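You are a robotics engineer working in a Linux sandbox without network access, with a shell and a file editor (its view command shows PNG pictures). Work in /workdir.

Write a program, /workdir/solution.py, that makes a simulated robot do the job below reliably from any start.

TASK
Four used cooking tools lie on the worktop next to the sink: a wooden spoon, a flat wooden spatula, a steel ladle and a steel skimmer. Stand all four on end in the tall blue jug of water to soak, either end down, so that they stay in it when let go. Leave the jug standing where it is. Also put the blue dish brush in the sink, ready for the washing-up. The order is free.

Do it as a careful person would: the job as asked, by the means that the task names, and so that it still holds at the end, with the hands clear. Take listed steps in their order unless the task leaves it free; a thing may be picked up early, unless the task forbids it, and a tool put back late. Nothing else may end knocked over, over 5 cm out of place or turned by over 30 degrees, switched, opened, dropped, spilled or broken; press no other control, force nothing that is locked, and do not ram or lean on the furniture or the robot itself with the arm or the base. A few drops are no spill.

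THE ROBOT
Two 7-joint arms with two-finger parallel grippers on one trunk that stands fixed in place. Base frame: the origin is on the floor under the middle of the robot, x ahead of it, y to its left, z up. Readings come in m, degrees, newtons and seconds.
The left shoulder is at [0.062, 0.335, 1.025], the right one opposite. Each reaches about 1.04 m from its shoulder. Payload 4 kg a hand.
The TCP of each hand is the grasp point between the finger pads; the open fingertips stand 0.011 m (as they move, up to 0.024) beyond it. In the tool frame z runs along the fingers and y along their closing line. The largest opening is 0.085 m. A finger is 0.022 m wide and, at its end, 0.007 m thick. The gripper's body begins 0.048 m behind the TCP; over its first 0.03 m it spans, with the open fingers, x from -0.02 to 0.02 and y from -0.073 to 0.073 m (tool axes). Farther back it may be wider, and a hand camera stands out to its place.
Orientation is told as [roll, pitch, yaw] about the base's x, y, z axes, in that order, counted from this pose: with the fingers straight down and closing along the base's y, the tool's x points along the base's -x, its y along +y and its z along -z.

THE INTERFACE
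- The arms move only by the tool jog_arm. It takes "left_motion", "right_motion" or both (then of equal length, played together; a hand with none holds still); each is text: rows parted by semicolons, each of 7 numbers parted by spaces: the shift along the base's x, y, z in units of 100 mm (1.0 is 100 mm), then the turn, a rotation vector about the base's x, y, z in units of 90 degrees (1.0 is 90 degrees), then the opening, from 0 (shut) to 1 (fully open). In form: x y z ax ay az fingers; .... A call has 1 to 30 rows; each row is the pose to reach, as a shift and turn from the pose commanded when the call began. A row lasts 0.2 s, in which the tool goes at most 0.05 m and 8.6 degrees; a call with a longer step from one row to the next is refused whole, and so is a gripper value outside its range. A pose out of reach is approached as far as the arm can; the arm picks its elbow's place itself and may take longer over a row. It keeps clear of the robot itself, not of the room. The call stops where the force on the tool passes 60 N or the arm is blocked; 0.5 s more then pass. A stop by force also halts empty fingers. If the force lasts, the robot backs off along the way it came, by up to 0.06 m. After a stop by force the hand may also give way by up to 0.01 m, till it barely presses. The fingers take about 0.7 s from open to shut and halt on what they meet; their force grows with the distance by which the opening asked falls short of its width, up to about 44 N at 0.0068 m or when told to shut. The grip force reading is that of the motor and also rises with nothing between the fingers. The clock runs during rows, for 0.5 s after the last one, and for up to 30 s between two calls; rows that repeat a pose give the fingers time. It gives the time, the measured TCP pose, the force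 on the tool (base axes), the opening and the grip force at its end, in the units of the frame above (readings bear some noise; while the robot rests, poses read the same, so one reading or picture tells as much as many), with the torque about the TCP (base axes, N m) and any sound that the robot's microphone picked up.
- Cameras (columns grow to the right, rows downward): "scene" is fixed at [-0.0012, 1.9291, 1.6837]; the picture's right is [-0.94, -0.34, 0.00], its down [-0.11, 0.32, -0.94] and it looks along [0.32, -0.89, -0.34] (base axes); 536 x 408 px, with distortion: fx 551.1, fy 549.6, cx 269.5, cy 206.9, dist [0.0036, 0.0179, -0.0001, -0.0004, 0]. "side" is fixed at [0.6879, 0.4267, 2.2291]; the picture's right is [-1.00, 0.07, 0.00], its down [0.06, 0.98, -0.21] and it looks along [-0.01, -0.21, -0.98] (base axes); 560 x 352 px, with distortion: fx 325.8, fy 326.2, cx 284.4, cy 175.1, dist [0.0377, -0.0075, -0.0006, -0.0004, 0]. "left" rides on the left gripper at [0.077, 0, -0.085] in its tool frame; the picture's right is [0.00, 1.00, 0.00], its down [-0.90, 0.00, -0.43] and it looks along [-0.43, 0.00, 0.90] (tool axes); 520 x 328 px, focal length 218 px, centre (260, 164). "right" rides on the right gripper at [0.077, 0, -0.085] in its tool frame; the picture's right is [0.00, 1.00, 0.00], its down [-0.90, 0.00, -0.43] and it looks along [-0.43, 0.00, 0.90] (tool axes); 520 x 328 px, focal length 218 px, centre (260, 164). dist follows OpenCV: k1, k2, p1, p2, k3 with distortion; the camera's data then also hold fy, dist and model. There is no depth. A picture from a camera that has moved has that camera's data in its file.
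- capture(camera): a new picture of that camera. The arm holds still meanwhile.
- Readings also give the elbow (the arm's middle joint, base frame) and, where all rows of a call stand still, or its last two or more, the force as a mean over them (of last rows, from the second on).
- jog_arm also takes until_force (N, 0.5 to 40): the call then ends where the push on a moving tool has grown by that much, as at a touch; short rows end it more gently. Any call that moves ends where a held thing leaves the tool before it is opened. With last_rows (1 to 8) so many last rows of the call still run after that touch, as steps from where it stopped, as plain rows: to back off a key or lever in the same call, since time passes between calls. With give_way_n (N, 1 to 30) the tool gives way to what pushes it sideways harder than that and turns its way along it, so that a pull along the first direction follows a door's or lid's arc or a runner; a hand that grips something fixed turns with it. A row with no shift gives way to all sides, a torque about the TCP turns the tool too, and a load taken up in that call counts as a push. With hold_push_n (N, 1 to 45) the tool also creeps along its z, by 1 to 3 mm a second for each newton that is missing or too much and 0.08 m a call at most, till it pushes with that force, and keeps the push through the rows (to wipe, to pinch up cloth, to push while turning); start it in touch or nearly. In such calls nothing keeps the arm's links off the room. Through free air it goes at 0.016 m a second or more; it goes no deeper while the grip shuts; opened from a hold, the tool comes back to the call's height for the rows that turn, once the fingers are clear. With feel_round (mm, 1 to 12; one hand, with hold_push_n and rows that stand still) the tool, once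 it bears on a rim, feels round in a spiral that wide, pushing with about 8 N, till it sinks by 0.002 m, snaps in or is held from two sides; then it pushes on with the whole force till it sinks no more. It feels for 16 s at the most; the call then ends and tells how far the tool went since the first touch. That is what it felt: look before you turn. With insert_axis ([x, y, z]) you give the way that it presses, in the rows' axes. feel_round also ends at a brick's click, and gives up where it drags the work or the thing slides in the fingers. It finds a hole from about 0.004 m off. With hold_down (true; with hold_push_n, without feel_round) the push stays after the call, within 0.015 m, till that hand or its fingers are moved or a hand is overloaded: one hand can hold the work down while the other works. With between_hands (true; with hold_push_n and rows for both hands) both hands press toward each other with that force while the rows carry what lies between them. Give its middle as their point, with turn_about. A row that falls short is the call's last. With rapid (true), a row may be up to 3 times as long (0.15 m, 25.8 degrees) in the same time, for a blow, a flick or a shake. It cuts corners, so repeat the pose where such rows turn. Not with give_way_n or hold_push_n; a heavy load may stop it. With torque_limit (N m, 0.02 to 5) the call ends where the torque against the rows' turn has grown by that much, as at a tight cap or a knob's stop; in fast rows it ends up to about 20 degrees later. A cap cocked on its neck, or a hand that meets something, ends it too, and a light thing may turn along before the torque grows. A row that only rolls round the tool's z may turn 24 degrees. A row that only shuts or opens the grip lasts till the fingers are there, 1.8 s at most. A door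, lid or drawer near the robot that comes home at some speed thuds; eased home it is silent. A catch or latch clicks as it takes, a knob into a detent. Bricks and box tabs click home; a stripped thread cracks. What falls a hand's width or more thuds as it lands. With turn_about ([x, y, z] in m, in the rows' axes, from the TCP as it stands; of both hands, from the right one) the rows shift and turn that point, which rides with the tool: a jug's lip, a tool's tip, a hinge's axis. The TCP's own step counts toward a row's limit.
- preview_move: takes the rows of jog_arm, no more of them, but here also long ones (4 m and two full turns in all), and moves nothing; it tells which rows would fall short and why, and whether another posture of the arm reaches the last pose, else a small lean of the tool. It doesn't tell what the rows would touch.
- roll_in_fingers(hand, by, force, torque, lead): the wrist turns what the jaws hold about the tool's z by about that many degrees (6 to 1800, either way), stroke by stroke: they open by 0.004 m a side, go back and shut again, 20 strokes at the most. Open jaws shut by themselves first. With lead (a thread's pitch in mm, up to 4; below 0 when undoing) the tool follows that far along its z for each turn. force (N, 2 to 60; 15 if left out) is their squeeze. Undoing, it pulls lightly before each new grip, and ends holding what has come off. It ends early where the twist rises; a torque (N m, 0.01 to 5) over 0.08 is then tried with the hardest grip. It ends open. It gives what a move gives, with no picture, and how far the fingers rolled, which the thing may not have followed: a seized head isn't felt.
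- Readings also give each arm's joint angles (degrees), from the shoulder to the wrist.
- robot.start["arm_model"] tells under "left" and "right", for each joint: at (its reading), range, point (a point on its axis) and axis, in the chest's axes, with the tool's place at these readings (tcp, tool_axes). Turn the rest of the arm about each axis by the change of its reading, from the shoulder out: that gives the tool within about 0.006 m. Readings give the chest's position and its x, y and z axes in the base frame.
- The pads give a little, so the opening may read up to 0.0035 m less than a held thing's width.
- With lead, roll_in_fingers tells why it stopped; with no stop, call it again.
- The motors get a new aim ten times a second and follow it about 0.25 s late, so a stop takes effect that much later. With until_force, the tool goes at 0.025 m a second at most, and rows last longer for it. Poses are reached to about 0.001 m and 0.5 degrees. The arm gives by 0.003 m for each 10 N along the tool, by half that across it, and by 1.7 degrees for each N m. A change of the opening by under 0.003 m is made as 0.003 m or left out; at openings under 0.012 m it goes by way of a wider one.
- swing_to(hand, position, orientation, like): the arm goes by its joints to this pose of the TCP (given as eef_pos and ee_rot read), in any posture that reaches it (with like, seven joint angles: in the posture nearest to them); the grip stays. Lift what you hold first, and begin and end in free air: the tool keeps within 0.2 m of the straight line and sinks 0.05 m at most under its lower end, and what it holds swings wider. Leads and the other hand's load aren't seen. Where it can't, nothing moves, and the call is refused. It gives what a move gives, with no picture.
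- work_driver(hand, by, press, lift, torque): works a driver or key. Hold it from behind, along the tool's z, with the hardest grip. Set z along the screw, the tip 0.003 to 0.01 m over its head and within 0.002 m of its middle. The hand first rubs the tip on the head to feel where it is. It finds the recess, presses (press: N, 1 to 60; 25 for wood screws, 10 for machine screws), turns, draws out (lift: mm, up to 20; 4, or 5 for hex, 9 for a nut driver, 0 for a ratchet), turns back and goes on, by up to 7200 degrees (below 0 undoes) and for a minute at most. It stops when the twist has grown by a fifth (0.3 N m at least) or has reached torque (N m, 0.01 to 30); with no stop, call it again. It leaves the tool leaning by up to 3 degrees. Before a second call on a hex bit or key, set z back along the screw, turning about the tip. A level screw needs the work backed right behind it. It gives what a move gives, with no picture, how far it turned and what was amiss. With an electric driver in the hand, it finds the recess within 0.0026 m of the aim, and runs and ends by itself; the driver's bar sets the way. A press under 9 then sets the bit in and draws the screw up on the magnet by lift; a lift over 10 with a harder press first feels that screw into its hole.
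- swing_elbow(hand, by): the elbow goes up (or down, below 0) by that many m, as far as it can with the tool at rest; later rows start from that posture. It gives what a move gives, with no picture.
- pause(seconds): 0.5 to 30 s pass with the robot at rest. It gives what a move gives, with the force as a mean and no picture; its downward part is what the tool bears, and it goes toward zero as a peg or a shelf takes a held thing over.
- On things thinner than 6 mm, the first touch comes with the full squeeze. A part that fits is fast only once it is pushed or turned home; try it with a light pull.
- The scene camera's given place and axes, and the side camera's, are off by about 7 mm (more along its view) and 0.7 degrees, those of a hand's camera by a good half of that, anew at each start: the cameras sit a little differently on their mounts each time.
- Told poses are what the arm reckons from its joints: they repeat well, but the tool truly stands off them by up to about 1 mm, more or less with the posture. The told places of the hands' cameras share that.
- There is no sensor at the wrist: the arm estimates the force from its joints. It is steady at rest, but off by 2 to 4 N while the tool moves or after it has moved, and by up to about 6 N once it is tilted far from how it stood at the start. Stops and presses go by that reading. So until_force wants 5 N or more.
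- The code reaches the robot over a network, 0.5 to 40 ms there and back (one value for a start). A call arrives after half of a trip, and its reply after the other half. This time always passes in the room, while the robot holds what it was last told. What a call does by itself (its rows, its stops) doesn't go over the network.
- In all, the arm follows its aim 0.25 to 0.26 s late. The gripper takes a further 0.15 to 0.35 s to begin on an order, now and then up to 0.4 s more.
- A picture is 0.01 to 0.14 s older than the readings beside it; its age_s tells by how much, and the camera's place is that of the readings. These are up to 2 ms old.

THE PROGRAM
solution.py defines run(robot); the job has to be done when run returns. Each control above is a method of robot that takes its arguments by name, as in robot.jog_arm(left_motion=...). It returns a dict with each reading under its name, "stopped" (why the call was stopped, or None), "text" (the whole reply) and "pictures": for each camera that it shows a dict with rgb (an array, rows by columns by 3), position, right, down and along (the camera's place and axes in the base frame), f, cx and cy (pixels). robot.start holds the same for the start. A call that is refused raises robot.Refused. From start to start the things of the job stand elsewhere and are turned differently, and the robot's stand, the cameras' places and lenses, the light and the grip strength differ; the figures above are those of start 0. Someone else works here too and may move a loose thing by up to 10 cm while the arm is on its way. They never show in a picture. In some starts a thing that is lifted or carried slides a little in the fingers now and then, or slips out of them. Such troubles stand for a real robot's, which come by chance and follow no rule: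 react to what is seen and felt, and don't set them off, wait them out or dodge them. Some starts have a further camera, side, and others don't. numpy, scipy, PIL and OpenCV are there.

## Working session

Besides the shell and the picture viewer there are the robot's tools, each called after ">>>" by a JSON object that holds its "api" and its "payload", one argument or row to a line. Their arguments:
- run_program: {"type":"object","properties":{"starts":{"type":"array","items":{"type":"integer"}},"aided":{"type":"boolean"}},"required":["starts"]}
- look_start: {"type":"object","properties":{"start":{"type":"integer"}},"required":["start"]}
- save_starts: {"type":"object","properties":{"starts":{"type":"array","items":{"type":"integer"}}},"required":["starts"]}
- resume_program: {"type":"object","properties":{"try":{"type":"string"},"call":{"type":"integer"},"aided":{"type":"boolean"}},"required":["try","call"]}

Start 0 reads:
t: 0.0
left_eef_pos: [0.3207, 0.1972, 1.2811]
left_ee_rot: [-0.1, -0.1, 0.0]
left_wrist_force: [0.0, 0.0, 0.0]
left_wrist_torque: [0.0, 0.0, 0.0]
left_gripper_width: 0.0851
left_grasp_force: 0.0
left_joint angles: [25.4, 1.8, -1.4, 60.7, 0.0, 117.4, 153.2]
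left_elbow: [0.074, 0.329, 1.4449]
right_eef_pos: [0.3737, -0.335, 1.1299]
right_ee_rot: [0.0, -0.1, 0.1]
right_wrist_force: [0.0, 0.0, 0.0]
right_wrist_torque: [0.0, 0.0, 0.0]
right_gripper_width: 0.0851
right_grasp_force: 0.1
right_joint angles: [104.6, -28.0, 69.8, 92.8, 26.4, 96.8, 146.3]
right_elbow: [0.118, -0.5131, 1.3992]
chest position: [0.0, -0.0, 1.0248]
chest axes: [[1.0, 0.0, 0.0], [0.0, 1.0, 0.0], [0.0, 0.0, 1.0]]
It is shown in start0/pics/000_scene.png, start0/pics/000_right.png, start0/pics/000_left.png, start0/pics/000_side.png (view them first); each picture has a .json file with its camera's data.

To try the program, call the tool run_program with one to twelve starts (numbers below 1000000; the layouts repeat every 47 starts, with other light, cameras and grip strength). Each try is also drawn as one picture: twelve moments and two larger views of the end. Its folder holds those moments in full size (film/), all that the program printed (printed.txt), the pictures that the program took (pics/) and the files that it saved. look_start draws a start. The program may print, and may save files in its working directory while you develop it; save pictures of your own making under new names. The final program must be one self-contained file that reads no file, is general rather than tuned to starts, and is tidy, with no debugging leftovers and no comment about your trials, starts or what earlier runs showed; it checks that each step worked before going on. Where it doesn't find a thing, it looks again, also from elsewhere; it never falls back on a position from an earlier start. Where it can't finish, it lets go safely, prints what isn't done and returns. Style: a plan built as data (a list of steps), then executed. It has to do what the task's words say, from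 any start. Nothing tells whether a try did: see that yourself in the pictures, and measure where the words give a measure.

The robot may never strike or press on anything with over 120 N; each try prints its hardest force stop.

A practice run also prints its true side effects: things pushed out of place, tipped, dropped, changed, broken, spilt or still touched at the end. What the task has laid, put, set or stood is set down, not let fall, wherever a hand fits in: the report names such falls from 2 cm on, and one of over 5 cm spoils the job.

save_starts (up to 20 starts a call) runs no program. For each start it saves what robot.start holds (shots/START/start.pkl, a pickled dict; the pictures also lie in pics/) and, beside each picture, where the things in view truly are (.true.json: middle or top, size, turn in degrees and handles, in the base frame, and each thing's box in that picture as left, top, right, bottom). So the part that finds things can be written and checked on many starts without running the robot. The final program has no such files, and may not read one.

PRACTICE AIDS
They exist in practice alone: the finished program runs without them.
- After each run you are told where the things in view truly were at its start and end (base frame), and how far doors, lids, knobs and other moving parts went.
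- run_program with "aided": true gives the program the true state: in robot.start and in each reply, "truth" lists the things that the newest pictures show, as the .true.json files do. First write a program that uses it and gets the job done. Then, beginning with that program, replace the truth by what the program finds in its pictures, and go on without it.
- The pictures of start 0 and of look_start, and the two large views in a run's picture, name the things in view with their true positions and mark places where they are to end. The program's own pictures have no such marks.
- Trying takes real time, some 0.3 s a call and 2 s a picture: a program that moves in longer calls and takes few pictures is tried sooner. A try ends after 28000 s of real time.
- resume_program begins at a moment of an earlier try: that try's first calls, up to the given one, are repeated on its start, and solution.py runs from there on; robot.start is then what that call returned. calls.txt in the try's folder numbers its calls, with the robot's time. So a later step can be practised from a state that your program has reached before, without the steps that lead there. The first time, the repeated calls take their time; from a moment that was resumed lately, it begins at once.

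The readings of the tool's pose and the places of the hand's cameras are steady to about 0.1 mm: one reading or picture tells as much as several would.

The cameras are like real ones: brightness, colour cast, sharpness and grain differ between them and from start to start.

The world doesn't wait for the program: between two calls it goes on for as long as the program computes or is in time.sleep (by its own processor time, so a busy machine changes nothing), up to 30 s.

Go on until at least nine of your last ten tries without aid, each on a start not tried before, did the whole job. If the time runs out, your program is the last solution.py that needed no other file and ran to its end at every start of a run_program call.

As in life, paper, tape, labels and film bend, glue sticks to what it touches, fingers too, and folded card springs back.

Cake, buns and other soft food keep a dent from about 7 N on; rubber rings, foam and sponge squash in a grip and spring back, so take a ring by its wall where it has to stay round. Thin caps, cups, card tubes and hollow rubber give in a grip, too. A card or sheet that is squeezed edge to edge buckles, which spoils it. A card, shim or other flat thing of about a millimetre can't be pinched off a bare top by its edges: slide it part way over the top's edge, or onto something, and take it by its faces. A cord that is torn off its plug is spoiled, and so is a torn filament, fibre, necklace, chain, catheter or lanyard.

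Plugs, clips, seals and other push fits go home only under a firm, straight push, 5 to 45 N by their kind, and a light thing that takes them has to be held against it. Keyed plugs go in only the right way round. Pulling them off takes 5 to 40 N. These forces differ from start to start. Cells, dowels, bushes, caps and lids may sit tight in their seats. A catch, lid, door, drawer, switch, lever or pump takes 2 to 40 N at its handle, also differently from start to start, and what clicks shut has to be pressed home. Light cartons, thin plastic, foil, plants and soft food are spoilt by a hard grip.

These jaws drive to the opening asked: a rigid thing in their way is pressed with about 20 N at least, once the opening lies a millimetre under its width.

```bash
cd /workdir; ls -laR . | head -50; cat start0/pics/*.json; nproc; free -g; python3 -c "import cv2, scipy, numpy; print(cv2.__version__, scipy.__version__, numpy.__version__)"; pip list 2>/dev/null
```

```text
.:
total 16
drwxr-xr-x  4 agent agent 4096 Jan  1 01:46 .
drwxr-xr-x 22 root  root  4096 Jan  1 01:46 ..
drwxr-xr-x  2 agent agent 4096 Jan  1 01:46 pics
drwxr-xr-x  3 agent agent 4096 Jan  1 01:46 start0

./pics:
total 8
drwxr-xr-x 2 agent agent 4096 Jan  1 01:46 .
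drwxr-xr-x 4 agent agent 4096 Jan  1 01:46 ..

./start0:
total 12
drwxr-xr-x 3 agent agent 4096 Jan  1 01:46 .
drwxr-xr-x 4 agent agent 4096 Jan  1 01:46 ..
drwxr-xr-x 2 agent agent 4096 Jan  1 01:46 pics

./start0/pics:
total 1216
drwxr-xr-x 2 agent agent   4096 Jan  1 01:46 .
drwxr-xr-x 3 agent agent   4096 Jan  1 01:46 ..
-rw-r--r-- 1 agent agent    196 Jan  1  1970 000_left.json
-rw-r--r-- 1 agent agent 270476 Jan  1  1970 000_left.png
-rw-r--r-- 1 agent agent    195 Jan  1  1970 000_right.json
-rw-r--r-- 1 agent agent 266751 Jan  1  1970 000_right.png
-rw-r--r-- 1 agent agent    278 Jan  1  1970 000_scene.json
-rw-r--r-- 1 agent agent 384857 Jan  1  1970 000_scene.png
-rw-r--r-- 1 agent agent    278 Jan  1  1970 000_side.json
-rw-r--r-- 1 agent agent 286862 Jan  1  1970 000_side.png
{"position": [0.2435, 0.1963, 1.3653], "right": [-0.0012, 1.0, -0.0008], "down": [0.9022, 0.0013, 0.4314], "along": [0.4314, -0.0002, -0.9022], "f": 217.7, "cx": 260.0, "cy": 164.0, "age_s": 0.04}{"position": [0.2958, -0.3357, 1.2142], "right": [-0.0032, 1.0, 0.0007], "down": [0.9028, 0.0025, 0.4302], "along": [0.4302, 0.002, -0.9028], "f": 217.7, "cx": 260.0, "cy": 164.0, "age_s": 0.048}{"position": [-0.0012, 1.9291, 1.6837], "right": [-0.9413, -0.3375, 0.0], "down": [-0.1139, 0.3176, -0.9414], "along": [0.3177, -0.8861, -0.3374], "f": 551.1, "cx": 269.5, "cy": 206.9, "fy": 549.6, "dist": [0.0036, 0.0179, -0.0001, -0.0004, 0], "model": "radial", "age_s": 0.04}{"position": [0.6879, 0.4267, 2.2291], "right": [-0.9979, 0.0651, 0.0], "down": [0.0637, 0.9764, -0.2061], "along": [-0.0134, -0.2057, -0.9785], "f": 325.8, "cx": 284.4, "cy": 175.1, "fy": 326.2, "dist": [0.0377, -0.0075, -0.0006, -0.0004, 0], "model": "radial", "age_s": 0.028}2
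               total        used        free      shared  buff/cache   available
Mem:               3           0           3           0           0           3
Swap:              0           0           0
4.12.0 1.16.1 2.3.5
```

View /workdir/start0/pics/000_scene.png

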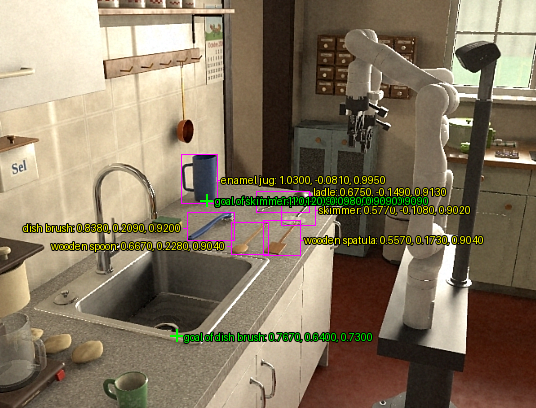

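View /workdir/start0/pics/000_side.png

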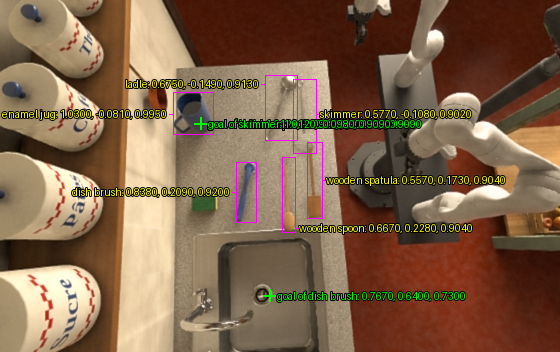

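View /workdir/start0/pics/000_left.png

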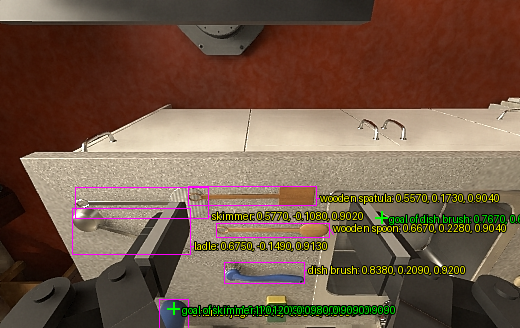

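View /workdir/start0/pics/000_right.png

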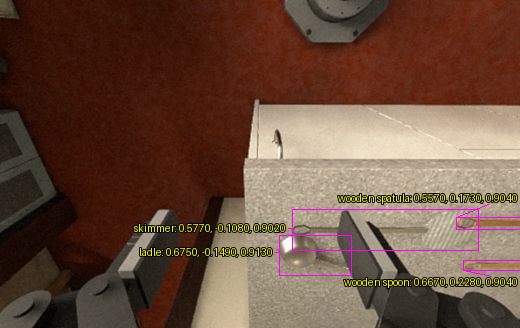

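>>> {"api": "save_starts", "payload": {
  "starts": [0,1,2,3,4,5,6,7,8,9,10,11,12,13,14,15,16,17,18,19]
}}

```text
shots/0: start.pkl, pics/000_scene.true.json, pics/000_right.true.json, pics/000_left.true.json, pics/000_side.true.json
shots/1: start.pkl, pics/000_scene.true.json, pics/000_right.true.json, pics/000_left.true.json, pics/000_side.true.json
shots/2: start.pkl, pics/000_scene.true.json, pics/000_right.true.json, pics/000_left.true.json, pics/000_side.true.json
shots/3: start.pkl, pics/000_scene.true.json, pics/000_right.true.json, pics/000_left.true.json, pics/000_side.true.json
shots/4: start.pkl, pics/000_scene.true.json, pics/000_right.true.json, pics/000_left.true.json, pics/000_side.true.json
shots/5: start.pkl, pics/000_scene.true.json, pics/000_right.true.json, pics/000_left.true.json, pics/000_side.true.json
shots/6: start.pkl, pics/000_scene.true.json, pics/000_right.true.json, pics/000_left.true.json, pics/000_side.true.json
shots/7: start.pkl, pics/000_scene.true.json, pics/000_right.true.json, pics/000_left.true.json, pics/000_side.true.json
shots/8: start.pkl, pics/000_scene.true.json, pics/000_right.true.json, pics/000_left.true.json, pics/000_side.true.json
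shots/9: start.pkl, pics/000_scene.true.json, pics/000_right.true.json, pics/000_left.true.json, pics/000_side.true.json
shots/10: start.pkl, pics/000_scene.true.json, pics/000_right.true.json, pics/000_left.true.json, pics/000_side.true.json
shots/11: start.pkl, pics/000_scene.true.json, pics/000_right.true.json, pics/000_left.true.json, pics/000_side.true.json
shots/12: start.pkl, pics/000_scene.true.json, pics/000_right.true.json, pics/000_left.true.json, pics/000_side.true.json
shots/13: start.pkl, pics/000_scene.true.json, pics/000_right.true.json, pics/000_left.true.json, pics/000_side.true.json
shots/14: start.pkl, pics/000_scene.true.json, pics/000_right.true.json, pics/000_left.true.json, pics/000_side.true.json
shots/15: start.pkl, pics/000_scene.true.json, pics/000_right.true.json, pics/000_left.true.json, pics/000_side.true.json
shots/16: start.pkl, pics/000_scene.true.json, pics/000_right.true.json, pics/000_left.true.json, pics/000_side.true.json
shots/17: start.pkl, pics/000_scene.true.json, pics/000_right.true.json, pics/000_left.true.json, pics/000_side.true.json
shots/18: start.pkl, pics/000_scene.true.json, pics/000_right.true.json, pics/000_left.true.json, pics/000_side.true.json
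shots/19: start.pkl, pics/000_scene.true.json, pics/000_right.true.json, pics/000_left.true.json, pics/000_side.true.json
```

```bash
cd /workdir; ls shots shots/0 shots/0/pics; cat shots/0/pics/000_scene.true.json; echo; python3 -c "
import pickle
s=pickle.load(open('shots/0/start.pkl','rb'))
for k,v in s.items():
    if k=='pictures':
        for c,p in v.items(): print(c,{a:(b if a!='rgb' else b.shape) for a,b in p.items()})
    else: print(k,repr(v))
"
```

```text
shots:
0
1
10
11
12
13
14
15
16
17
18
19
2
3
4
5
6
7
8
9

shots/0:
pics
start.pkl

shots/0/pics:
000_left.json
000_left.png
000_left.true.json
000_right.json
000_right.png
000_right.true.json
000_scene.json
000_scene.png
000_scene.true.json
000_side.json
000_side.png
000_side.true.json
{"time_s": 0.0, "things": [{"name": "wooden spoon", "centre": [0.667, 0.228, 0.904], "size": [0.05, 0.01, 0.31], "yaw": 0.0, "tilt": 91, "foot_top_z": [0.897, 0.911], "box": [231, 222, 268, 254]}, {"name": "enamel jug", "centre": [1.03, -0.081, 0.995], "size": [0.149, 0.098, 0.19], "yaw": 43.0, "tilt": 0, "foot_top_z": [0.9, 1.09], "handles": [[1.078, -0.037, 1.01]], "box": [181, 154, 217, 203]}, {"name": "wooden spatula", "centre": [0.557, 0.173, 0.904], "size": [0.056, 0.004, 0.32], "yaw": 0.0, "tilt": 89, "foot_top_z": [0.9, 0.907], "box": [263, 220, 300, 255]}, {"name": "ladle", "centre": [0.675, -0.149, 0.913], "size": [0.076, 0.026, 0.318], "yaw": 158.0, "tilt": 90, "foot_top_z": [0.9, 0.926], "box": [256, 191, 309, 212]}, {"name": "skimmer", "centre": [0.577, -0.108, 0.902], "size": [0.096, 0.004, 0.338], "yaw": 0.0, "tilt": 90, "foot_top_z": [0.9, 0.904], "box": [281, 198, 315, 225]}, {"name": "dish brush", "centre": [0.838, 0.209, 0.92], "size": [0.25, 0.05, 0.039], "yaw": -104.0, "tilt": 0, "foot_top_z": [0.9, 0.939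], "handles": [[0.853, 0.272, 0.913]], "box": [187, 212, 234, 240]}, {"name": "sink bowl inside", "top": [0.767, 0.64, 0.73], "size": [0.436, 0.346], "yaw": -90.0}]}
stopped None
text 't: 0.0\nleft_eef_pos: [0.3207, 0.1972, 1.2811]\nleft_ee_rot: [-0.1, -0.1, 0.0]\nleft_wrist_force: [0.0, 0.0, 0.0]\nleft_wrist_torque: [0.0, 0.0, 0.0]\nleft_gripper_width: 0.0851\nleft_grasp_force: 0.0\nleft_joint angles: [25.4, 1.8, -1.4, 60.7, 0.0, 117.4, 153.2]\nleft_elbow: [0.074, 0.329, 1.4449]\nright_eef_pos: [0.3737, -0.335, 1.1299]\nright_ee_rot: [0.0, -0.1, 0.1]\nright_wrist_force: [0.0, 0.0, 0.0]\nright_wrist_torque: [0.0, 0.0, 0.0]\nright_gripper_width: 0.0851\nright_grasp_force: 0.1\nright_joint angles: [104.6, -28.0, 69.8, 92.8, 26.4, 96.8, 146.3]\nright_elbow: [0.118, -0.5131, 1.3992]\nchest position: [0.0, -0.0, 1.0248]\nchest axes: [[1.0, 0.0, 0.0], [0.0, 1.0, 0.0], [0.0, 0.0, 1.0]]'
t 0.0
left_eef_pos [0.3207, 0.1972, 1.2811]
left_ee_rot [-0.1, -0.1, 0.0]
left_wrist_force [0.0, 0.0, 0.0]
left_wrist_torque [0.0, 0.0, 0.0]
left_gripper_width 0.0851
left_grasp_force 0.0
left_joint angles [25.4, 1.8, -1.4, 60.7, 0.0, 117.4, 153.2]
left_elbow [0.074, 0.329, 1.4449]
right_eef_pos [0.3737, -0.335, 1.1299]
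right_ee_rot [0.0, -0.1, 0.1]
right_wrist_force [0.0, 0.0, 0.0]
right_wrist_torque [0.0, 0.0, 0.0]
right_gripper_width 0.0851
right_grasp_force 0.1
right_joint angles [104.6, -28.0, 69.8, 92.8, 26.4, 96.8, 146.3]
right_elbow [0.118, -0.5131, 1.3992]
chest position [0.0, -0.0, 1.0248]
chest axes [[1.0, 0.0, 0.0], [0.0, 1.0, 0.0], [0.0, 0.0, 1.0]]
scene {'position': array([-1.2000e-03,  1.9291e+00,  1.6837e+00]), 'right': array([-0.9413, -0.3375,  0.    ]), 'down': array([-0.1139,  0.3176, -0.9414]), 'along': array([ 0.3177, -0.8861, -0.3374]), 'f': 551.1, 'cx': 269.5, 'cy': 206.9, 'fy': 549.6, 'dist': array([ 0.0036,  0.0179, -0.0001, -0.0004,  0.    ]), 'model': 'radial', 'age_s': 0.04, 'rgb': (408, 536, 3)}
right {'position': array([ 0.2958, -0.3357,  1.2142]), 'right': array([-3.2e-03,  1.0e+00,  7.0e-04]), 'down': array([0.9028, 0.0025, 0.4302]), 'along': array([ 0.4302,  0.002 , -0.9028]), 'f': 217.7, 'cx': 260.0, 'cy': 164.0, 'age_s': 0.048, 'rgb': (328, 520, 3)}
left {'position': array([0.2435, 0.1963, 1.3653]), 'right': array([-1.2e-03,  1.0e+00, -8.0e-04]), 'down': array([0.9022, 0.0013, 0.4314]), 'along': array([ 4.314e-01, -2.000e-04, -9.022e-01]), 'f': 217.7, 'cx': 260.0, 'cy': 164.0, 'age_s': 0.04, 'rgb': (328, 520, 3)}
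side {'position': array([0.6879, 0.4267, 2.2291]), 'right': array([-0.9979,  0.0651,  0.    ]), 'down': array([ 0.0637,  0.9764, -0.2061]), 'along': array([-0.0134, -0.2057, -0.9785]), 'f': 325.8, 'cx': 284.4, 'cy': 175.1, 'fy': 326.2, 'dist': array([ 0.0377, -0.0075, -0.0006, -0.0004,  0.    ]), 'model': 'radial', 'age_s': 0.028, 'rgb': (352, 560, 3)}
arm_model {'left': {'at': [25.38, 1.81, -1.4, 60.65, 0.0, 117.35, 153.21], 'range': [[-175.0, 175.0], [-126.0, 126.0], [-175.0, 175.0], [2.0, 145.0], [-175.0, 175.0], [-117.0, 117.0], [-175.0, 175.0]], 'point': [[0.06, 0.33, -0.1284], [0.0623, 0.3349, 0.0], [0.071, 0.3378, 0.2103], [0.0742, 0.3292, 0.4206], [0.2363, 0.2403, 0.5169], [0.3201, 0.1979, 0.5659], [0.3204, 0.1974, 0.3985]], 'axis': [[0.0, 0.0, -1.0], [0.4286, 0.9035, 0.0], [0.0285, -0.0135, 0.9995], [0.4506, 0.8927, -0.0008], [0.7917, -0.3992, 0.4624], [0.4506, 0.8927, -0.0008], [0.0026, -0.0022, -1.0]], 'slides': [False, False, False, False, False, False, False], 'tcp': [0.3208, 0.197, 0.2564], 'tool_axes': [[-1.0, -0.0001, -0.0026], [-0.0001, 1.0, -0.0022], [0.0026, -0.0022, -1.0]]}, 'right': {'at': [104.59, -27.98, 69.77, 92.79, 26.4, 96.79, 146.26], 'range': [[-175.0, 175.0], [-126.0, 126.0], [-175.0, 175.0], [2.0, 145.0], [-175.0, 175.0], [-117.0, 117.0], [-175.0, 175.0]], 'point': [[0.06, -0.33, -0.1284], [0.0652, -0.3286, 0.0], [0.0962, -0.4226, 0.1858], [0.1176, -0.5135, 0.3744], [0.286, -0.3936, 0.402], [0.3732, -0.3348, 0.4146], [0.3734, -0.3348, 0.2471]], 'axis': [[0.0, 0.0, 1.0], [-0.9677, -0.2519, 0.0], [-0.1182, 0.454, -0.8831], [-0.5434, 0.7148, 0.4402], [-0.8244, -0.5534, -0.119], [-0.5572, 0.8304, -0.0015], [-0.0015, 0.0008, 1.0]], 'slides': [False, False, False, False, False, False, False], 'tcp': [0.3736, -0.3349, 0.1051], 'tool_axes': [[-1.0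, -0.0022, -0.0015], [-0.0022, 1.0, -0.0008], [0.0015, -0.0008, -1.0]]}}
```

>>> {"api": "save_starts", "payload": {
  "starts": [20,21,22,23,24,25,26,27,28,29]
}}

```text
shots/20: start.pkl, pics/000_scene.true.json, pics/000_right.true.json, pics/000_left.true.json, pics/000_side.true.json
shots/21: start.pkl, pics/000_scene.true.json, pics/000_right.true.json, pics/000_left.true.json, pics/000_side.true.json
shots/22: start.pkl, pics/000_scene.true.json, pics/000_right.true.json, pics/000_left.true.json, pics/000_side.true.json
shots/23: start.pkl, pics/000_scene.true.json, pics/000_right.true.json, pics/000_left.true.json, pics/000_side.true.json
shots/24: start.pkl, pics/000_scene.true.json, pics/000_right.true.json, pics/000_left.true.json, pics/000_side.true.json
shots/25: start.pkl, pics/000_scene.true.json, pics/000_right.true.json, pics/000_left.true.json, pics/000_side.true.json
shots/26: start.pkl, pics/000_scene.true.json, pics/000_right.true.json, pics/000_left.true.json, pics/000_side.true.json
shots/27: start.pkl, pics/000_scene.true.json, pics/000_right.true.json, pics/000_left.true.json, pics/000_side.true.json
shots/28: start.pkl, pics/000_scene.true.json, pics/000_right.true.json, pics/000_left.true.json, pics/000_side.true.json
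shots/29: start.pkl, pics/000_scene.true.json, pics/000_right.true.json, pics/000_left.true.json, pics/000_side.true.json
```

```bash
cd /workdir; cat > summ.py <<'E'
import pickle, json, glob, os
for i in sorted(int(d) for d in os.listdir('shots')):
    s=pickle.load(open(f'shots/{i}/start.pkl','rb'))
    T={}
    for f in glob.glob(f'shots/{i}/pics/*.true.json'):
        for t in json.load(open(f))['things']: T[t['name']]=t
    print('---',i,list(s['pictures']),s['left_eef_pos'],s['left_ee_rot'],s['right_eef_pos'],s['right_ee_rot'],s['chest position'], s['pictures']['scene']['position'])
    for n in sorted(T):
        t=T[n]; print('   ',n,t.get('centre',t.get('top')),t['size'],t['yaw'],t.get('tilt'),t.get('foot_top_z'),t.get('handles',''))
E
python3 summ.py | head -130
```

```text
--- 0 ['scene', 'right', 'left', 'side'] [0.3207, 0.1972, 1.2811] [-0.1, -0.1, 0.0] [0.3737, -0.335, 1.1299] [0.0, -0.1, 0.1] [0.0, -0.0, 1.0248] [-1.2000e-03  1.9291e+00  1.6837e+00]
    dish brush [0.838, 0.209, 0.92] [0.25, 0.05, 0.039] -104.0 0 [0.9, 0.939] [[0.853, 0.272, 0.913]]
    enamel jug [1.03, -0.081, 0.995] [0.149, 0.098, 0.19] 43.0 0 [0.9, 1.09] [[1.078, -0.037, 1.01]]
    ladle [0.675, -0.149, 0.913] [0.076, 0.026, 0.318] 158.0 90 [0.9, 0.926] 
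    sink bowl inside [0.767, 0.64, 0.73] [0.436, 0.346] -90.0 None None 
    skimmer [0.577, -0.108, 0.902] [0.096, 0.004, 0.338] 0.0 90 [0.9, 0.904] 
    wooden spatula [0.557, 0.173, 0.904] [0.056, 0.004, 0.32] 0.0 89 [0.9, 0.907] 
    wooden spoon [0.667, 0.228, 0.904] [0.05, 0.01, 0.31] 0.0 91 [0.897, 0.911] 
--- 1 ['scene', 'right', 'left', 'side'] [0.3743, 0.3348, 1.1293] [0.1, -0.2, 0.0] [0.3174, -0.2026, 1.2809] [0.0, 0.1, 0.0] [-0.0002, 0.0002, 1.0247] [ 0.1219 -0.8766  1.4381]
    dish brush [0.882, -0.035, 0.92] [0.25, 0.05, 0.039] -176.0 0 [0.9, 0.939] [[0.947, -0.03, 0.913]]
    enamel jug [0.981, -0.296, 0.995] [0.149, 0.098, 0.19] 57.0 0 [0.9, 1.09] [[1.017, -0.241, 1.01]]
    ladle [0.675, -0.349, 0.913] [0.076, 0.026, 0.318] 158.0 90 [0.9, 0.926] 
    sink bowl inside [0.767, 0.44, 0.73] [0.436, 0.346] -90.0 None None 
    skimmer [0.577, -0.308, 0.902] [0.096, 0.004, 0.338] 0.0 90 [0.9, 0.904] 
    wooden spatula [0.557, -0.027, 0.904] [0.056, 0.004, 0.32] 0.0 89 [0.9, 0.907] 
    wooden spoon [0.667, 0.028, 0.904] [0.05, 0.01, 0.31] 0.0 91 [0.897, 0.911] 
--- 2 ['scene', 'right', 'left', 'side'] [0.3737, 0.336, 1.1292] [0.1, 0.0, 0.1] [0.3279, -0.1845, 1.2806] [0.1, -0.1, 0.0] [-0.0, -0.0001, 1.0248] [0.365  1.1257 1.4745]
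    dish brush [0.877, 0.075, 0.921] [0.25, 0.05, 0.039] -80.0 1 [0.899, 0.943] [[0.864, 0.139, 0.915]]
    enamel jug [0.945, -0.245, 0.995] [0.149, 0.098, 0.19] 153.0 0 [0.9, 1.09] [[0.887, -0.215, 1.01]]
    ladle [0.675, -0.349, 0.913] [0.076, 0.026, 0.318] 158.0 90 [0.9, 0.926] 
    sink bowl inside [0.767, 0.44, 0.73] [0.436, 0.346] -90.0 None None 
    skimmer [0.577, -0.308, 0.902] [0.096, 0.004, 0.338] 0.0 90 [0.9, 0.904] 
    wooden spatula [0.557, -0.027, 0.904] [0.056, 0.004, 0.32] 0.0 89 [0.9, 0.907] 
    wooden spoon [0.667, 0.028, 0.904] [0.05, 0.01, 0.31] 0.0 91 [0.897, 0.911] 
--- 3 ['scene', 'right', 'left', 'side'] [0.3738, 0.3356, 1.1295] [0.0, -0.1, 0.0] [0.2986, -0.2285, 1.2803] [0.0, 0.0, 0.0] [-0.0, 0.0001, 1.0248] [0.3489 1.1406 1.3243]
    dish brush [0.857, -0.106, 0.92] [0.25, 0.05, 0.039] -173.0 0 [0.9, 0.939] [[0.921, -0.098, 0.913]]
    enamel jug [0.905, -0.354, 0.995] [0.149, 0.098, 0.19] 161.0 0 [0.9, 1.09] [[0.843, -0.332, 1.01]]
    ladle [0.675, -0.399, 0.913] [0.076, 0.026, 0.318] 158.0 90 [0.9, 0.926] 
    sink bowl inside [0.767, 0.39, 0.73] [0.436, 0.346] -90.0 None None 
    skimmer [0.577, -0.358, 0.902] [0.096, 0.004, 0.338] 0.0 90 [0.9, 0.904] 
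    wooden spatula [0.557, -0.077, 0.904] [0.056, 0.004, 0.32] 0.0 89 [0.9, 0.907] 
    wooden spoon [0.667, -0.022, 0.904] [0.05, 0.01, 0.31] 0.0 91 [0.897, 0.911] 
--- 4 ['scene', 'right', 'left', 'side'] [0.3388, 0.1638, 1.2795] [-0.2, -0.2, -0.1] [0.3735, -0.3354, 1.129] [0.2, 0.0, 0.2] [-0.0001, 0.0001, 1.0247] [ 0.8058 -1.0218  1.5034]
    dish brush [0.861, 0.038, 0.92] [0.25, 0.05, 0.039] 87.0 0 [0.9, 0.939] [[0.858, -0.027, 0.913]]
    enamel jug [0.988, -0.096, 0.995] [0.149, 0.098, 0.19] -76.0 0 [0.9, 1.09] [[1.003, -0.16, 1.01]]
    ladle [0.725, -0.349, 0.913] [0.076, 0.026, 0.318] 158.0 90 [0.9, 0.926] 
    sink bowl inside [0.817, 0.44, 0.73] [0.436, 0.346] -90.0 None None 
    skimmer [0.627, -0.308, 0.902] [0.096, 0.004, 0.338] 0.0 90 [0.9, 0.904] 
    wooden spatula [0.607, -0.027, 0.904] [0.056, 0.004, 0.32] 0.0 89 [0.9, 0.907] 
    wooden spoon [0.717, 0.028, 0.904] [0.05, 0.01, 0.31] 0.0 91 [0.897, 0.911] 
--- 5 ['scene', 'right', 'left', 'side'] [0.3213, 0.4382, 1.2811] [0.0, 0.0, -0.1] [0.3735, -0.3356, 1.1296] [0.0, 0.0, 0.0] [-0.0002, 0.0001, 1.0247] [ 0.9638 -0.8841  1.6448]
    dish brush [0.532, 0.581, 0.92] [0.25, 0.05, 0.039] -38.0 0 [0.9, 0.939] [[0.481, 0.62, 0.913]]
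    enamel jug [0.798, 0.659, 0.995] [0.149, 0.098, 0.19] 132.0 0 [0.9, 1.09] [[0.755, 0.708, 1.01]]
    ladle [0.724, 0.231, 0.913] [0.076, 0.026, 0.318] -157.0 90 [0.9, 0.926] 
    sink bowl inside [0.231, 0.853, 0.73] [0.436, 0.346] -45.0 None None 
    skimmer [0.626, 0.19, 0.902] [0.096, 0.004, 0.338] 45.0 90 [0.9, 0.904] 
    wooden spatula [0.413, 0.375, 0.904] [0.056, 0.004, 0.32] 45.0 89 [0.9, 0.907] 
    wooden spoon [0.452, 0.491, 0.904] [0.05, 0.01, 0.31] 45.0 91 [0.897, 0.911] 
--- 6 ['scene', 'right', 'left', 'side'] [0.3736, 0.3352, 1.1293] [0.0, 0.0, 0.1] [0.3163, -0.2028, 1.281] [0.0, 0.0, 0.0] [-0.0001, 0.0, 1.0247] [ 0.2431 -1.2455  1.6895]
    dish brush [0.913, -0.075, 0.92] [0.25, 0.05, 0.039] 14.0 0 [0.9, 0.939] [[0.85, -0.091, 0.913]]
    enamel jug [0.904, -0.367, 0.995] [0.149, 0.098, 0.19] 8.0 0 [0.9, 1.09] [[0.969, -0.358, 1.01]]
    ladle [0.675, -0.349, 0.913] [0.076, 0.026, 0.318] 158.0 90 [0.9, 0.926] 
    sink bowl inside [0.767, 0.44, 0.73] [0.436, 0.346] -90.0 None None 
    skimmer [0.577, -0.308, 0.902] [0.096, 0.004, 0.338] 0.0 90 [0.9, 0.904] 
    wooden spatula [0.557, -0.027, 0.904] [0.056, 0.004, 0.32] 0.0 89 [0.9, 0.907] 
    wooden spoon [0.667, 0.028, 0.904] [0.05, 0.01, 0.31] 0.0 91 [0.897, 0.911] 
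--- 7 ['scene', 'right', 'left', 'side'] [0.3236, 0.4364, 1.281] [0.0, 0.0, 0.0] [0.3735, -0.3351, 1.1292] [0.0, 0.0, 0.0] [0.0001, 0.0003, 1.0248] [-0.661   0.9892  1.5617]
    dish brush [0.74, 0.643, 0.92] [0.25, 0.05, 0.039] 54.0 0 [0.9, 0.939] [[0.702, 0.591, 0.913]]
    enamel jug [0.852, 0.518, 0.995] [0.149, 0.098, 0.19] -70.0 0 [0.9, 1.09] [[0.875, 0.457, 1.01]]
    ladle [0.759, 0.266, 0.913] [0.076, 0.026, 0.318] -157.0 90 [0.9, 0.926] 
    sink bowl inside [0.267, 0.889, 0.73] [0.436, 0.346] -45.0 None None 
    skimmer [0.661, 0.225, 0.902] [0.096, 0.004, 0.338] 45.0 90 [0.9, 0.904] 
    wooden spatula [0.449, 0.41, 0.904] [0.056, 0.004, 0.32] 45.0 89 [0.9, 0.907] 
    wooden spoon [0.488, 0.527, 0.904] [0.05, 0.01, 0.31] 45.0 91 [0.897, 0.911] 
--- 8 ['scene', 'right', 'left', 'side'] [0.499, 0.3347, 1.1296] [-0.1, -0.1, -0.1] [0.3291, -0.182, 1.2805] [0.0, -0.1, 0.0] [-0.0, -0.0002, 1.0249] [ 0.8262 -0.9554  1.4995]
    dish brush [0.829, 0.086, 0.92] [0.25, 0.05, 0.039] -49.0 0 [0.9, 0.939] [[0.786, 0.135, 0.913]]
    enamel jug [0.95, -0.34, 0.995] [0.149, 0.098, 0.19] 5.0 0 [0.9, 1.09] [[1.016, -0.334, 1.01]]
    ladle [0.675, -0.299, 0.913] [0.076, 0.026, 0.318] 158.0 90 [0.9, 0.926] 
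    sink bowl inside [0.767, 0.49, 0.73] [0.436, 0.346] -90.0 None None 
    skimmer [0.577, -0.258, 0.902] [0.096, 0.004, 0.338] 0.0 90 [0.9, 0.904] 
    wooden spatula [0.557, 0.023, 0.904] [0.056, 0.004, 0.32] 0.0 89 [0.9, 0.907] 
    wooden spoon [0.667, 0.078, 0.904] [0.05, 0.01, 0.31] 0.0 91 [0.897, 0.911] 
--- 9 ['scene', 'right', 'left', 'side'] [0.3731, 0.3348, 1.1297] [-0.1, 0.0, 0.0] [0.2875, -0.3591, 1.2797] [0.0, -0.2, 0.0] [-0.0, 0.0003, 1.0248] [1.0375 1.0703 1.5576]
    dish brush [0.636, -0.617, 0.92] [0.25, 0.05, 0.039] -122.0 0 [0.9, 0.939] [[0.67, -0.561, 0.913]]
    enamel jug [0.515, -0.882, 0.995] [0.149, 0.098, 0.19] 79.0 0 [0.9, 1.09] [[0.528, -0.818, 1.01]]
    ladle [0.266, -0.759, 0.913] [0.076, 0.026, 0.318] 113.0 90 [0.9, 0.926] 
    sink bowl inside [0.889, -0.267, 0.73] [0.436, 0.346] -135.0 None None 
    skimmer [0.225, -0.661, 0.902] [0.096, 0.004, 0.338] -45.0 90 [0.9, 0.904] 
    wooden spatula [0.41, -0.449, 0.904] [0.056, 0.004, 0.32] -45.0 89 [0.9, 0.907] 
    wooden spoon [0.527, -0.488, 0.904] [0.05, 0.01, 0.31] -45.0 91 [0.897, 0.911] 
--- 10 ['scene', 'right', 'left', 'side'] [0.3735, 0.3353, 1.1295] [0.0, -0.1, 0.0] [0.3361, -0.1702, 1.2796] [0.0, -0.1, -0.1] [0.0001, 0.0, 1.0248] [0.3633 1.1717 1.2858]
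    dish brush [0.799, -0.03, 0.92] [0.25, 0.05, 0.039] -110.0 0 [0.9, 0.939] [[0.821, 0.031, 0.913]]
    enamel jug [0.97, -0.212, 0.995] [0.149, 0.098, 0.19] -54.0 0 [0.9, 1.09] [[1.009, -0.265, 1.01]]
    ladle [0.675, -0.349, 0.913] [0.076, 0.026, 0.318] 158.0 90 [0.9, 0.926] 
    sink bowl inside [0.767, 0.44, 0.73] [0.436, 0.346] -90.0 None None 
    skimmer [0.577, -0.308, 0.902] [0.096, 0.004, 0.338] 0.0 90 [0.9, 0.904] 
    wooden spatula [0.557, -0.027, 0.904] [0.056, 0.004, 0.32] 0.0 89 [0.9, 0.907] 
    wooden spoon [0.667, 0.028, 0.904] [0.05, 0.01, 0.31] 0.0 91 [0.897, 0.911] 
--- 11 ['scene', 'right', 'left', 'side'] [0.3728, 0.3354, 1.1295] [0.0, 0.1, 0.0] [0.3232, -0.4368, 1.2808] [0.0, 0.0, 0.1] [0.0002, 0.0, 1.0245] [1.2976 0.6119 1.3897]
    dish brush [0.632, -0.582, 0.92] [0.25, 0.05, 0.039] -118.0 0 [0.9, 0.939] [[0.663, -0.525, 0.913]]
    enamel jug [0.657, -0.777, 0.995] [0.149, 0.098, 0.19] 129.0 0 [0.9, 1.09] [[0.616, -0.726, 1.01]]
    ladle [0.302, -0.653, 0.913] [0.076, 0.026, 0.318] 113.0 90 [0.9, 0.926] 
    sink bowl inside [0.924, -0.16, 0.73] [0.436, 0.346] -135.0 None None 
    skimmer [0.261, -0.555, 0.902] [0.096, 0.004, 0.338] -45.0 90 [0.9, 0.904] 
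    wooden spatula [0.445, -0.342, 0.904] [0.056, 0.004, 0.32] -45.0 89 [0.9, 0.907] 
    wooden spoon [0.562, -0.381, 0.904] [0.05, 0.01, 0.31] -45.0 91 [0.897, 0.911] 
--- 12 ['scene', 'right', 'left', 'side'] [0.3732, 0.3348, 1.1289] [0.1, 0.1, 0.1] [0.3738, -0.3354, 1.1293] [0.0, -0.1, 0.0] [0.0001, -0.0, 1.0248] [0.3775 1.1879 1.4768]
    dish brush [0.829, 0.1, 0.92] [0.25, 0.05, 0.039] 124.0 0 [0.9, 0.939] [[0.865, 0.046, 0.913]]
    enamel jug [0.92, -0.149, 0.995] [0.149, 0.098, 0.19] 133.0 0 [0.9, 1.09] [[0.875, -0.102, 1.01]]
    ladle [0.675, -0.299, 0.913] [0.076, 0.026, 0.318] 158.0 90 [0.9, 0.926] 
    sink bowl inside [0.767, 0.49, 0.73] [0.436, 0.346] -90.0 None None 
    skimmer [0.577, -0.258, 0.902] [0.096, 0.004, 0.338] 0.0 90 [0.9, 0.904] 
    wooden spatula [0.557, 0.023, 0.904] [0.056, 0.004, 0.32] 0.0 89 [0.9, 0.907] 
    wooden spoon [0.667, 0.078, 0.904] [0.05, 0.01, 0.31] 0.0 91 [0.897, 0.911] 
--- 13 ['scene', 'right', 'left', 'side'] [0.3741, 0.335, 1.1297] [-0.1, -0.1, -0.1] [0.3398, -0.1623, 1.2804] [0.2, -0.4, 0.0] [-0.0001, 0.0, 1.0248] [-0.0295 -0.8568  1.4497]
    dish brush [0.786, 0.013, 0.92] [0.25, 0.05, 0.039] -78.0 0 [0.9, 0.939] [[0.771, 0.076, 0.913]]
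    enamel jug [0.86, -0.445, 0.995] [0.149, 0.098, 0.19] -70.0 0 [0.9, 1.09] [[0.883, -0.507, 1.01]]
    ladle [0.675, -0.349, 0.913] [0.076, 0.026, 0.318] 158.0 90 [0.9, 0.926] 
    sink bowl inside [0.767, 0.44, 0.73] [0.436, 0.346] -90.0 None None 
    skimmer [0.577, -0.308, 0.902] [0.096, 0.004, 0.338] 0.0 90 [0.9, 0.904] 
    wooden spatula [0.557, -0.027, 0.904] [0.056, 0.004, 0.32] 0.0 89 [0.9, 0.907] 
    wooden spoon [0.667, 0.028, 0.904] [0.05, 0.01, 0.31] 0.0 91 [0.897, 0.911] 
--- 14 ['scene', 'right', 'left', 'side'] [0.333, 0.1751, 1.2803] [0.0, -0.2, 0.1] [0.3739, -0.3363, 1.1292] [0.0, -0.1, -0.1] [-0.0001, -0.0001, 1.0248] [0.5679 1.2393 1.4257]
    dish brush [0.892, 0.092, 0.92] [0.25, 0.05, 0.039] 107.0 0 [0.9, 0.939] [[0.912, 0.03, 0.913]]
    enamel jug [0.992, -0.143, 0.995] [0.149, 0.098, 0.19] -29.0 0 [0.9, 1.09] [[1.049, -0.174, 1.01]]
    ladle [0.725, -0.299, 0.913] [0.076, 0.026, 0.318] 158.0 90 [0.9, 0.926] 
    sink bowl inside [0.817, 0.49, 0.73] [0.436, 0.346] -90.0 None None 
    skimmer [0.627, -0.258, 0.902] [0.096, 0.004, 0.338] 0.0 90 [0.9, 0.904] 
    wooden spatula [0.607, 0.023, 0.904] [0.056, 0.004, 0.32] 0.0 89 [0.9, 0.907] 
    wooden spoon [0.717, 0.078, 0.904] [0.05, 0.01, 0.31] 0.0 91 [0.897, 0.911] 
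--- 15 ['scene', 'right', 'left', 'side'] [0.3741, 0.3357, 1.1297] [0.1, -0.1, -0.1] [0.3322, -0.1769, 1.2802] [0.0, -0.2, 0.1] [-0.0, 0.0001, 1.0249] [0.5995 1.2068 1.3805]
    dish brush [0.825, 0.049, 0.92] [0.25, 0.05, 0.039] -141.0 0 [0.9, 0.939] [[0.875, 0.091, 0.913]]
    enamel jug [0.912, -0.378, 0.995] [0.149, 0.098, 0.19] 164.0 0 [0.9, 1.09] [[0.849, -0.361, 1.01]]
    ladle [0.675, -0.349, 0.913] [0.076, 0.026, 0.318] 158.0 90 [0.9, 0.926] 
    sink bowl inside [0.767, 0.44, 0.73] [0.436, 0.346] -90.0 None None 
    skimmer [0.577, -0.308, 0.902] [0.096, 0.004, 0.338] 0.0 90 [0.9, 0.904] 
    wooden spatula [0.557, -0.027, 0.904] [0.056, 0.004, 0.32] 0.0 89 [0.9, 0.907] 
    wooden spoon [0.667, 0.028, 0.904] [0.05, 0.01, 0.31] 0.0 91 [0.897, 0.911] 
--- 16 ['scene', 'right', 'left', 'side'] [0.3739, 0.3355, 1.1292] [0.0, -0.1, 0.0] [0.3065, -0.2181, 1.2807] [0.0, 0.0, 0.0] [0.0, -0.0001, 1.0247] [0.8302 1.1699 1.3553]
    dish brush [0.929, -0.058, 0.92] [0.25, 0.05, 0.039] 105.0 0 [0.9, 0.939] [[0.947, -0.121, 0.913]]
```

```bash
cd /workdir; cat > summ2.py <<'E'
import pickle, json, glob, os, numpy as np
for i in sorted(int(d) for d in os.listdir('shots')):
    s=pickle.load(open(f'shots/{i}/start.pkl','rb'))
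    T={}
    for f in glob.glob(f'shots/{i}/pics/*.true.json'):
        for t in json.load(open(f))['things']: T[t['name']]=t
    sk=T['sink bowl inside']; a=np.radians(sk['yaw']+90); R=np.array([[np.cos(a),-np.sin(a)],[np.sin(a),np.cos(a)]])
    o=np.array(sk['top'][:2])
    loc=lambda p: np.round(R.T@(np.array(p[:2])-o),3)
    j=T['enamel jug']; b=T['dish brush']
    hj=np.array(j['handles'][0][:2]); c=np.array(j['centre'][:2])
    print(i,len(s['pictures']),'yaw',round(np.degrees(a)),'robot',loc([0,0]),'jug',loc(c),round(j['yaw']-np.degrees(a)),'base',c,'dL %.2f dR %.2f'%(np.hypot(*(c-[.062,.335])),np.hypot(*(c-[.062,-.335]))),'brush',loc(b['centre']),round(b['yaw']-np.degrees(a)),[tuple(map(float,loc(T[n]['centre']))) for n in ['ladle','skimmer','wooden spatula','wooden spoon'] if n in T], set(T)-{'ladle','skimmer','wooden spatula','wooden spoon','enamel jug','dish brush','sink bowl inside'})
E
python3 summ2.py
python3 - <<'E'
import pickle, numpy as np, cv2
for cam,name in (('scene','m_scene'),('side','m_side')):
    ims=[]
    for i in range(12):
        s=pickle.load(open(f'/workdir/shots/{i}/start.pkl','rb'))
        ims.append(cv2.resize(s['pictures'][cam]['rgb'],(500,360)))
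    m=np.vstack([np.hstack(ims[r*4:r*4+4]) for r in range(3)])
    cv2.imwrite(f'/workdir/pics/{name}.png',m[...,::-1])
E
```

```text
0 4 yaw 0 robot [-0.767 -0.64 ] jug [ 0.263 -0.721] 43 base [ 1.03  -0.081] dL 1.05 dR 1.00 brush [ 0.071 -0.431] -104 [(-0.092, -0.789), (-0.19, -0.748), (-0.21, -0.467), (-0.1, -0.412)] set()
1 4 yaw 0 robot [-0.767 -0.44 ] jug [ 0.214 -0.736] 57 base [ 0.981 -0.296] dL 1.11 dR 0.92 brush [ 0.115 -0.475] -176 [(-0.092, -0.789), (-0.19, -0.748), (-0.21, -0.467), (-0.1, -0.412)] set()
2 4 yaw 0 robot [-0.767 -0.44 ] jug [ 0.178 -0.685] 153 base [ 0.945 -0.245] dL 1.06 dR 0.89 brush [ 0.11  -0.365] -80 [(-0.092, -0.789), (-0.19, -0.748), (-0.21, -0.467), (-0.1, -0.412)] set()
3 4 yaw 0 robot [-0.767 -0.39 ] jug [ 0.138 -0.744] 161 base [ 0.905 -0.354] dL 1.09 dR 0.84 brush [ 0.09  -0.496] -173 [(-0.092, -0.789), (-0.19, -0.748), (-0.21, -0.467), (-0.1, -0.412)] set()
4 4 yaw 0 robot [-0.817 -0.44 ] jug [ 0.171 -0.536] -76 base [ 0.988 -0.096] dL 1.02 dR 0.96 brush [ 0.044 -0.402] 87 [(-0.092, -0.789), (-0.19, -0.748), (-0.21, -0.467), (-0.1, -0.412)] set()
5 4 yaw 45 robot [-0.767 -0.44 ] jug [ 0.264 -0.538] 87 base [0.798 0.659] dL 0.80 dR 1.24 brush [ 0.021 -0.405] -83 [(-0.091, -0.788), (-0.19, -0.748), (-0.209, -0.467), (-0.1, -0.412)] set()
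6 4 yaw 0 robot [-0.767 -0.44 ] jug [ 0.137 -0.807] 8 base [ 0.904 -0.367] dL 1.10 dR 0.84 brush [ 0.146 -0.515] 14 [(-0.092, -0.789), (-0.19, -0.748), (-0.21, -0.467), (-0.1, -0.412)] set()
7 4 yaw 45 robot [-0.817 -0.44 ] jug [ 0.151 -0.676] -115 base [0.852 0.518] dL 0.81 dR 1.16 brush [ 0.161 -0.508] 9 [(-0.093, -0.788), (-0.191, -0.748), (-0.21, -0.467), (-0.1, -0.412)] set()
8 4 yaw 0 robot [-0.767 -0.49 ] jug [ 0.183 -0.83 ] 5 base [ 0.95 -0.34] dL 1.12 dR 0.89 brush [ 0.062 -0.404] -49 [(-0.092, -0.789), (-0.19, -0.748), (-0.21, -0.467), (-0.1, -0.412)] set()
9 4 yaw -45 robot [-0.817 -0.44 ] jug [ 0.17  -0.699] 124 base [ 0.515 -0.882] dL 1.30 dR 0.71 brush [ 0.069 -0.426] -77 [(-0.093, -0.788), (-0.191, -0.748), (-0.21, -0.467), (-0.1, -0.412)] set()
10 4 yaw 0 robot [-0.767 -0.44 ] jug [ 0.203 -0.652] -54 base [ 0.97  -0.212] dL 1.06 dR 0.92 brush [ 0.032 -0.47 ] -110 [(-0.092, -0.789), (-0.19, -0.748), (-0.21, -0.467), (-0.1, -0.412)] set()
11 4 yaw -45 robot [-0.767 -0.54 ] jug [ 0.247 -0.625] 174 base [ 0.657 -0.777] dL 1.26 dR 0.74 brush [ 0.092 -0.505] -73 [(-0.091, -0.788), (-0.19, -0.748), (-0.21, -0.467), (-0.1, -0.412)] set()
12 4 yaw 0 robot [-0.767 -0.49 ] jug [ 0.153 -0.639] 133 base [ 0.92  -0.149] dL 0.99 dR 0.88 brush [ 0.062 -0.39 ] 124 [(-0.092, -0.789), (-0.19, -0.748), (-0.21, -0.467), (-0.1, -0.412)] set()
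13 4 yaw 0 robot [-0.767 -0.44 ] jug [ 0.093 -0.885] -70 base [ 0.86  -0.445] dL 1.12 dR 0.81 brush [ 0.019 -0.427] -78 [(-0.092, -0.789), (-0.19, -0.748), (-0.21, -0.467), (-0.1, -0.412)] set()
14 4 yaw 0 robot [-0.817 -0.49 ] jug [ 0.175 -0.633] -29 base [ 0.992 -0.143] dL 1.05 dR 0.95 brush [ 0.075 -0.398] 107 [(-0.092, -0.789), (-0.19, -0.748), (-0.21, -0.467), (-0.1, -0.412)] set()
15 4 yaw 0 robot [-0.767 -0.44 ] jug [ 0.145 -0.818] 164 base [ 0.912 -0.378] dL 1.11 dR 0.85 brush [ 0.058 -0.391] -141 [(-0.092, -0.789), (-0.19, -0.748), (-0.21, -0.467), (-0.1, -0.412)] set()
16 4 yaw 0 robot [-0.817 -0.39 ] jug [ 0.145 -0.708] -54 base [ 0.962 -0.318] dL 1.11 dR 0.90 brush [ 0.112 -0.448] 105 [(-0.092, -0.789), (-0.19, -0.748), (-0.21, -0.467), (-0.1, -0.412)] set()
17 4 yaw 0 robot [-0.767 -0.39 ] jug [ 0.151 -0.518] -10 base [ 0.918 -0.128] dL 0.97 dR 0.88 brush [ 0.184 -0.309] 176 [(-0.092, -0.789), (-0.19, -0.748), (-0.21, -0.467), (-0.1, -0.412)] set()
18 4 yaw 0 robot [-0.767 -0.44 ] jug [ 0.142 -0.784] 132 base [ 0.909 -0.344] dL 1.09 dR 0.85 brush [ 0.158 -0.5  ] -6 [(-0.092, -0.789), (-0.19, -0.748), (-0.21, -0.467), (-0.1, -0.412)] set()
19 4 yaw 0 robot [-0.817 -0.49 ] jug [ 0.139 -0.675] -1 base [ 0.956 -0.185] dL 1.03 dR 0.91 brush [ 0.079 -0.407] -81 [(-0.092, -0.789), (-0.19, -0.748), (-0.21, -0.467), (-0.1, -0.412)] set()
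20 4 yaw 0 robot [-0.767 -0.49 ] jug [ 0.155 -0.69 ] -79 base [ 0.922 -0.2  ] dL 1.01 dR 0.87 brush [ 0.036 -0.357] -116 [(-0.092, -0.789), (-0.19, -0.748), (-0.21, -0.467), (-0.1, -0.412)] set()
21 4 yaw 0 robot [-0.817 -0.44 ] jug [ 0.169 -0.516] -4 base [ 0.986 -0.076] dL 1.01 dR 0.96 brush [ 0.01  -0.416] -70 [(-0.092, -0.789), (-0.19, -0.748), (-0.21, -0.467), (-0.1, -0.412)] set()
22 4 yaw 0 robot [-0.767 -0.44 ] jug [ 0.168 -0.831] 74 base [ 0.935 -0.391] dL 1.14 dR 0.87 brush [ 0.188 -0.605] -74 [(-0.092, -0.789), (-0.19, -0.748), (-0.21, -0.467), (-0.1, -0.412)] set()
23 4 yaw 0 robot [-0.817 -0.49 ] jug [ 0.125 -0.756] 165 base [ 0.942 -0.266] dL 1.07 dR 0.88 brush [ 0.106 -0.522] 164 [(-0.092, -0.789), (-0.19, -0.748), (-0.21, -0.467), (-0.1, -0.412)] set()
24 4 yaw 0 robot [-0.767 -0.39 ] jug [ 0.096 -0.791] -71 base [ 0.863 -0.401] dL 1.09 dR 0.80 brush [ 0.104 -0.434] 109 [(-0.092, -0.789), (-0.19, -0.748), (-0.21, -0.467), (-0.1, -0.412)] set()
25 4 yaw 0 robot [-0.767 -0.39 ] jug [ 0.125 -0.751] 27 base [ 0.892 -0.361] dL 1.08 dR 0.83 brush [ 0.072 -0.569] 179 [(-0.092, -0.789), (-0.19, -0.748), (-0.21, -0.467), (-0.1, -0.412)] set()
26 4 yaw 0 robot [-0.767 -0.49 ] jug [ 0.21  -0.824] -30 base [ 0.977 -0.334] dL 1.13 dR 0.92 brush [ 0.179 -0.575] -80 [(-0.092, -0.789), (-0.19, -0.748), (-0.21, -0.467), (-0.1, -0.412)] set()
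27 4 yaw 0 robot [-0.817 -0.49 ] jug [ 0.144 -0.624] 1 base [ 0.961 -0.134] dL 1.01 dR 0.92 brush [ 0.16  -0.501] -10 [(-0.092, -0.789), (-0.19, -0.748), (-0.21, -0.467), (-0.1, -0.412)] set()
28 4 yaw 0 robot [-0.767 -0.49 ] jug [ 0.17  -0.791] 110 base [ 0.937 -0.301] dL 1.08 dR 0.88 brush [ 0.078 -0.499] 7 [(-0.092, -0.789), (-0.19, -0.748), (-0.21, -0.467), (-0.1, -0.412)] set()
29 4 yaw 0 robot [-0.767 -0.44 ] jug [ 0.13  -0.765] 76 base [ 0.897 -0.325] dL 1.06 dR 0.84 brush [ 0.047 -0.36 ] 112 [(-0.092, -0.789), (-0.19, -0.748), (-0.21, -0.467), (-0.1, -0.412)] set()
```

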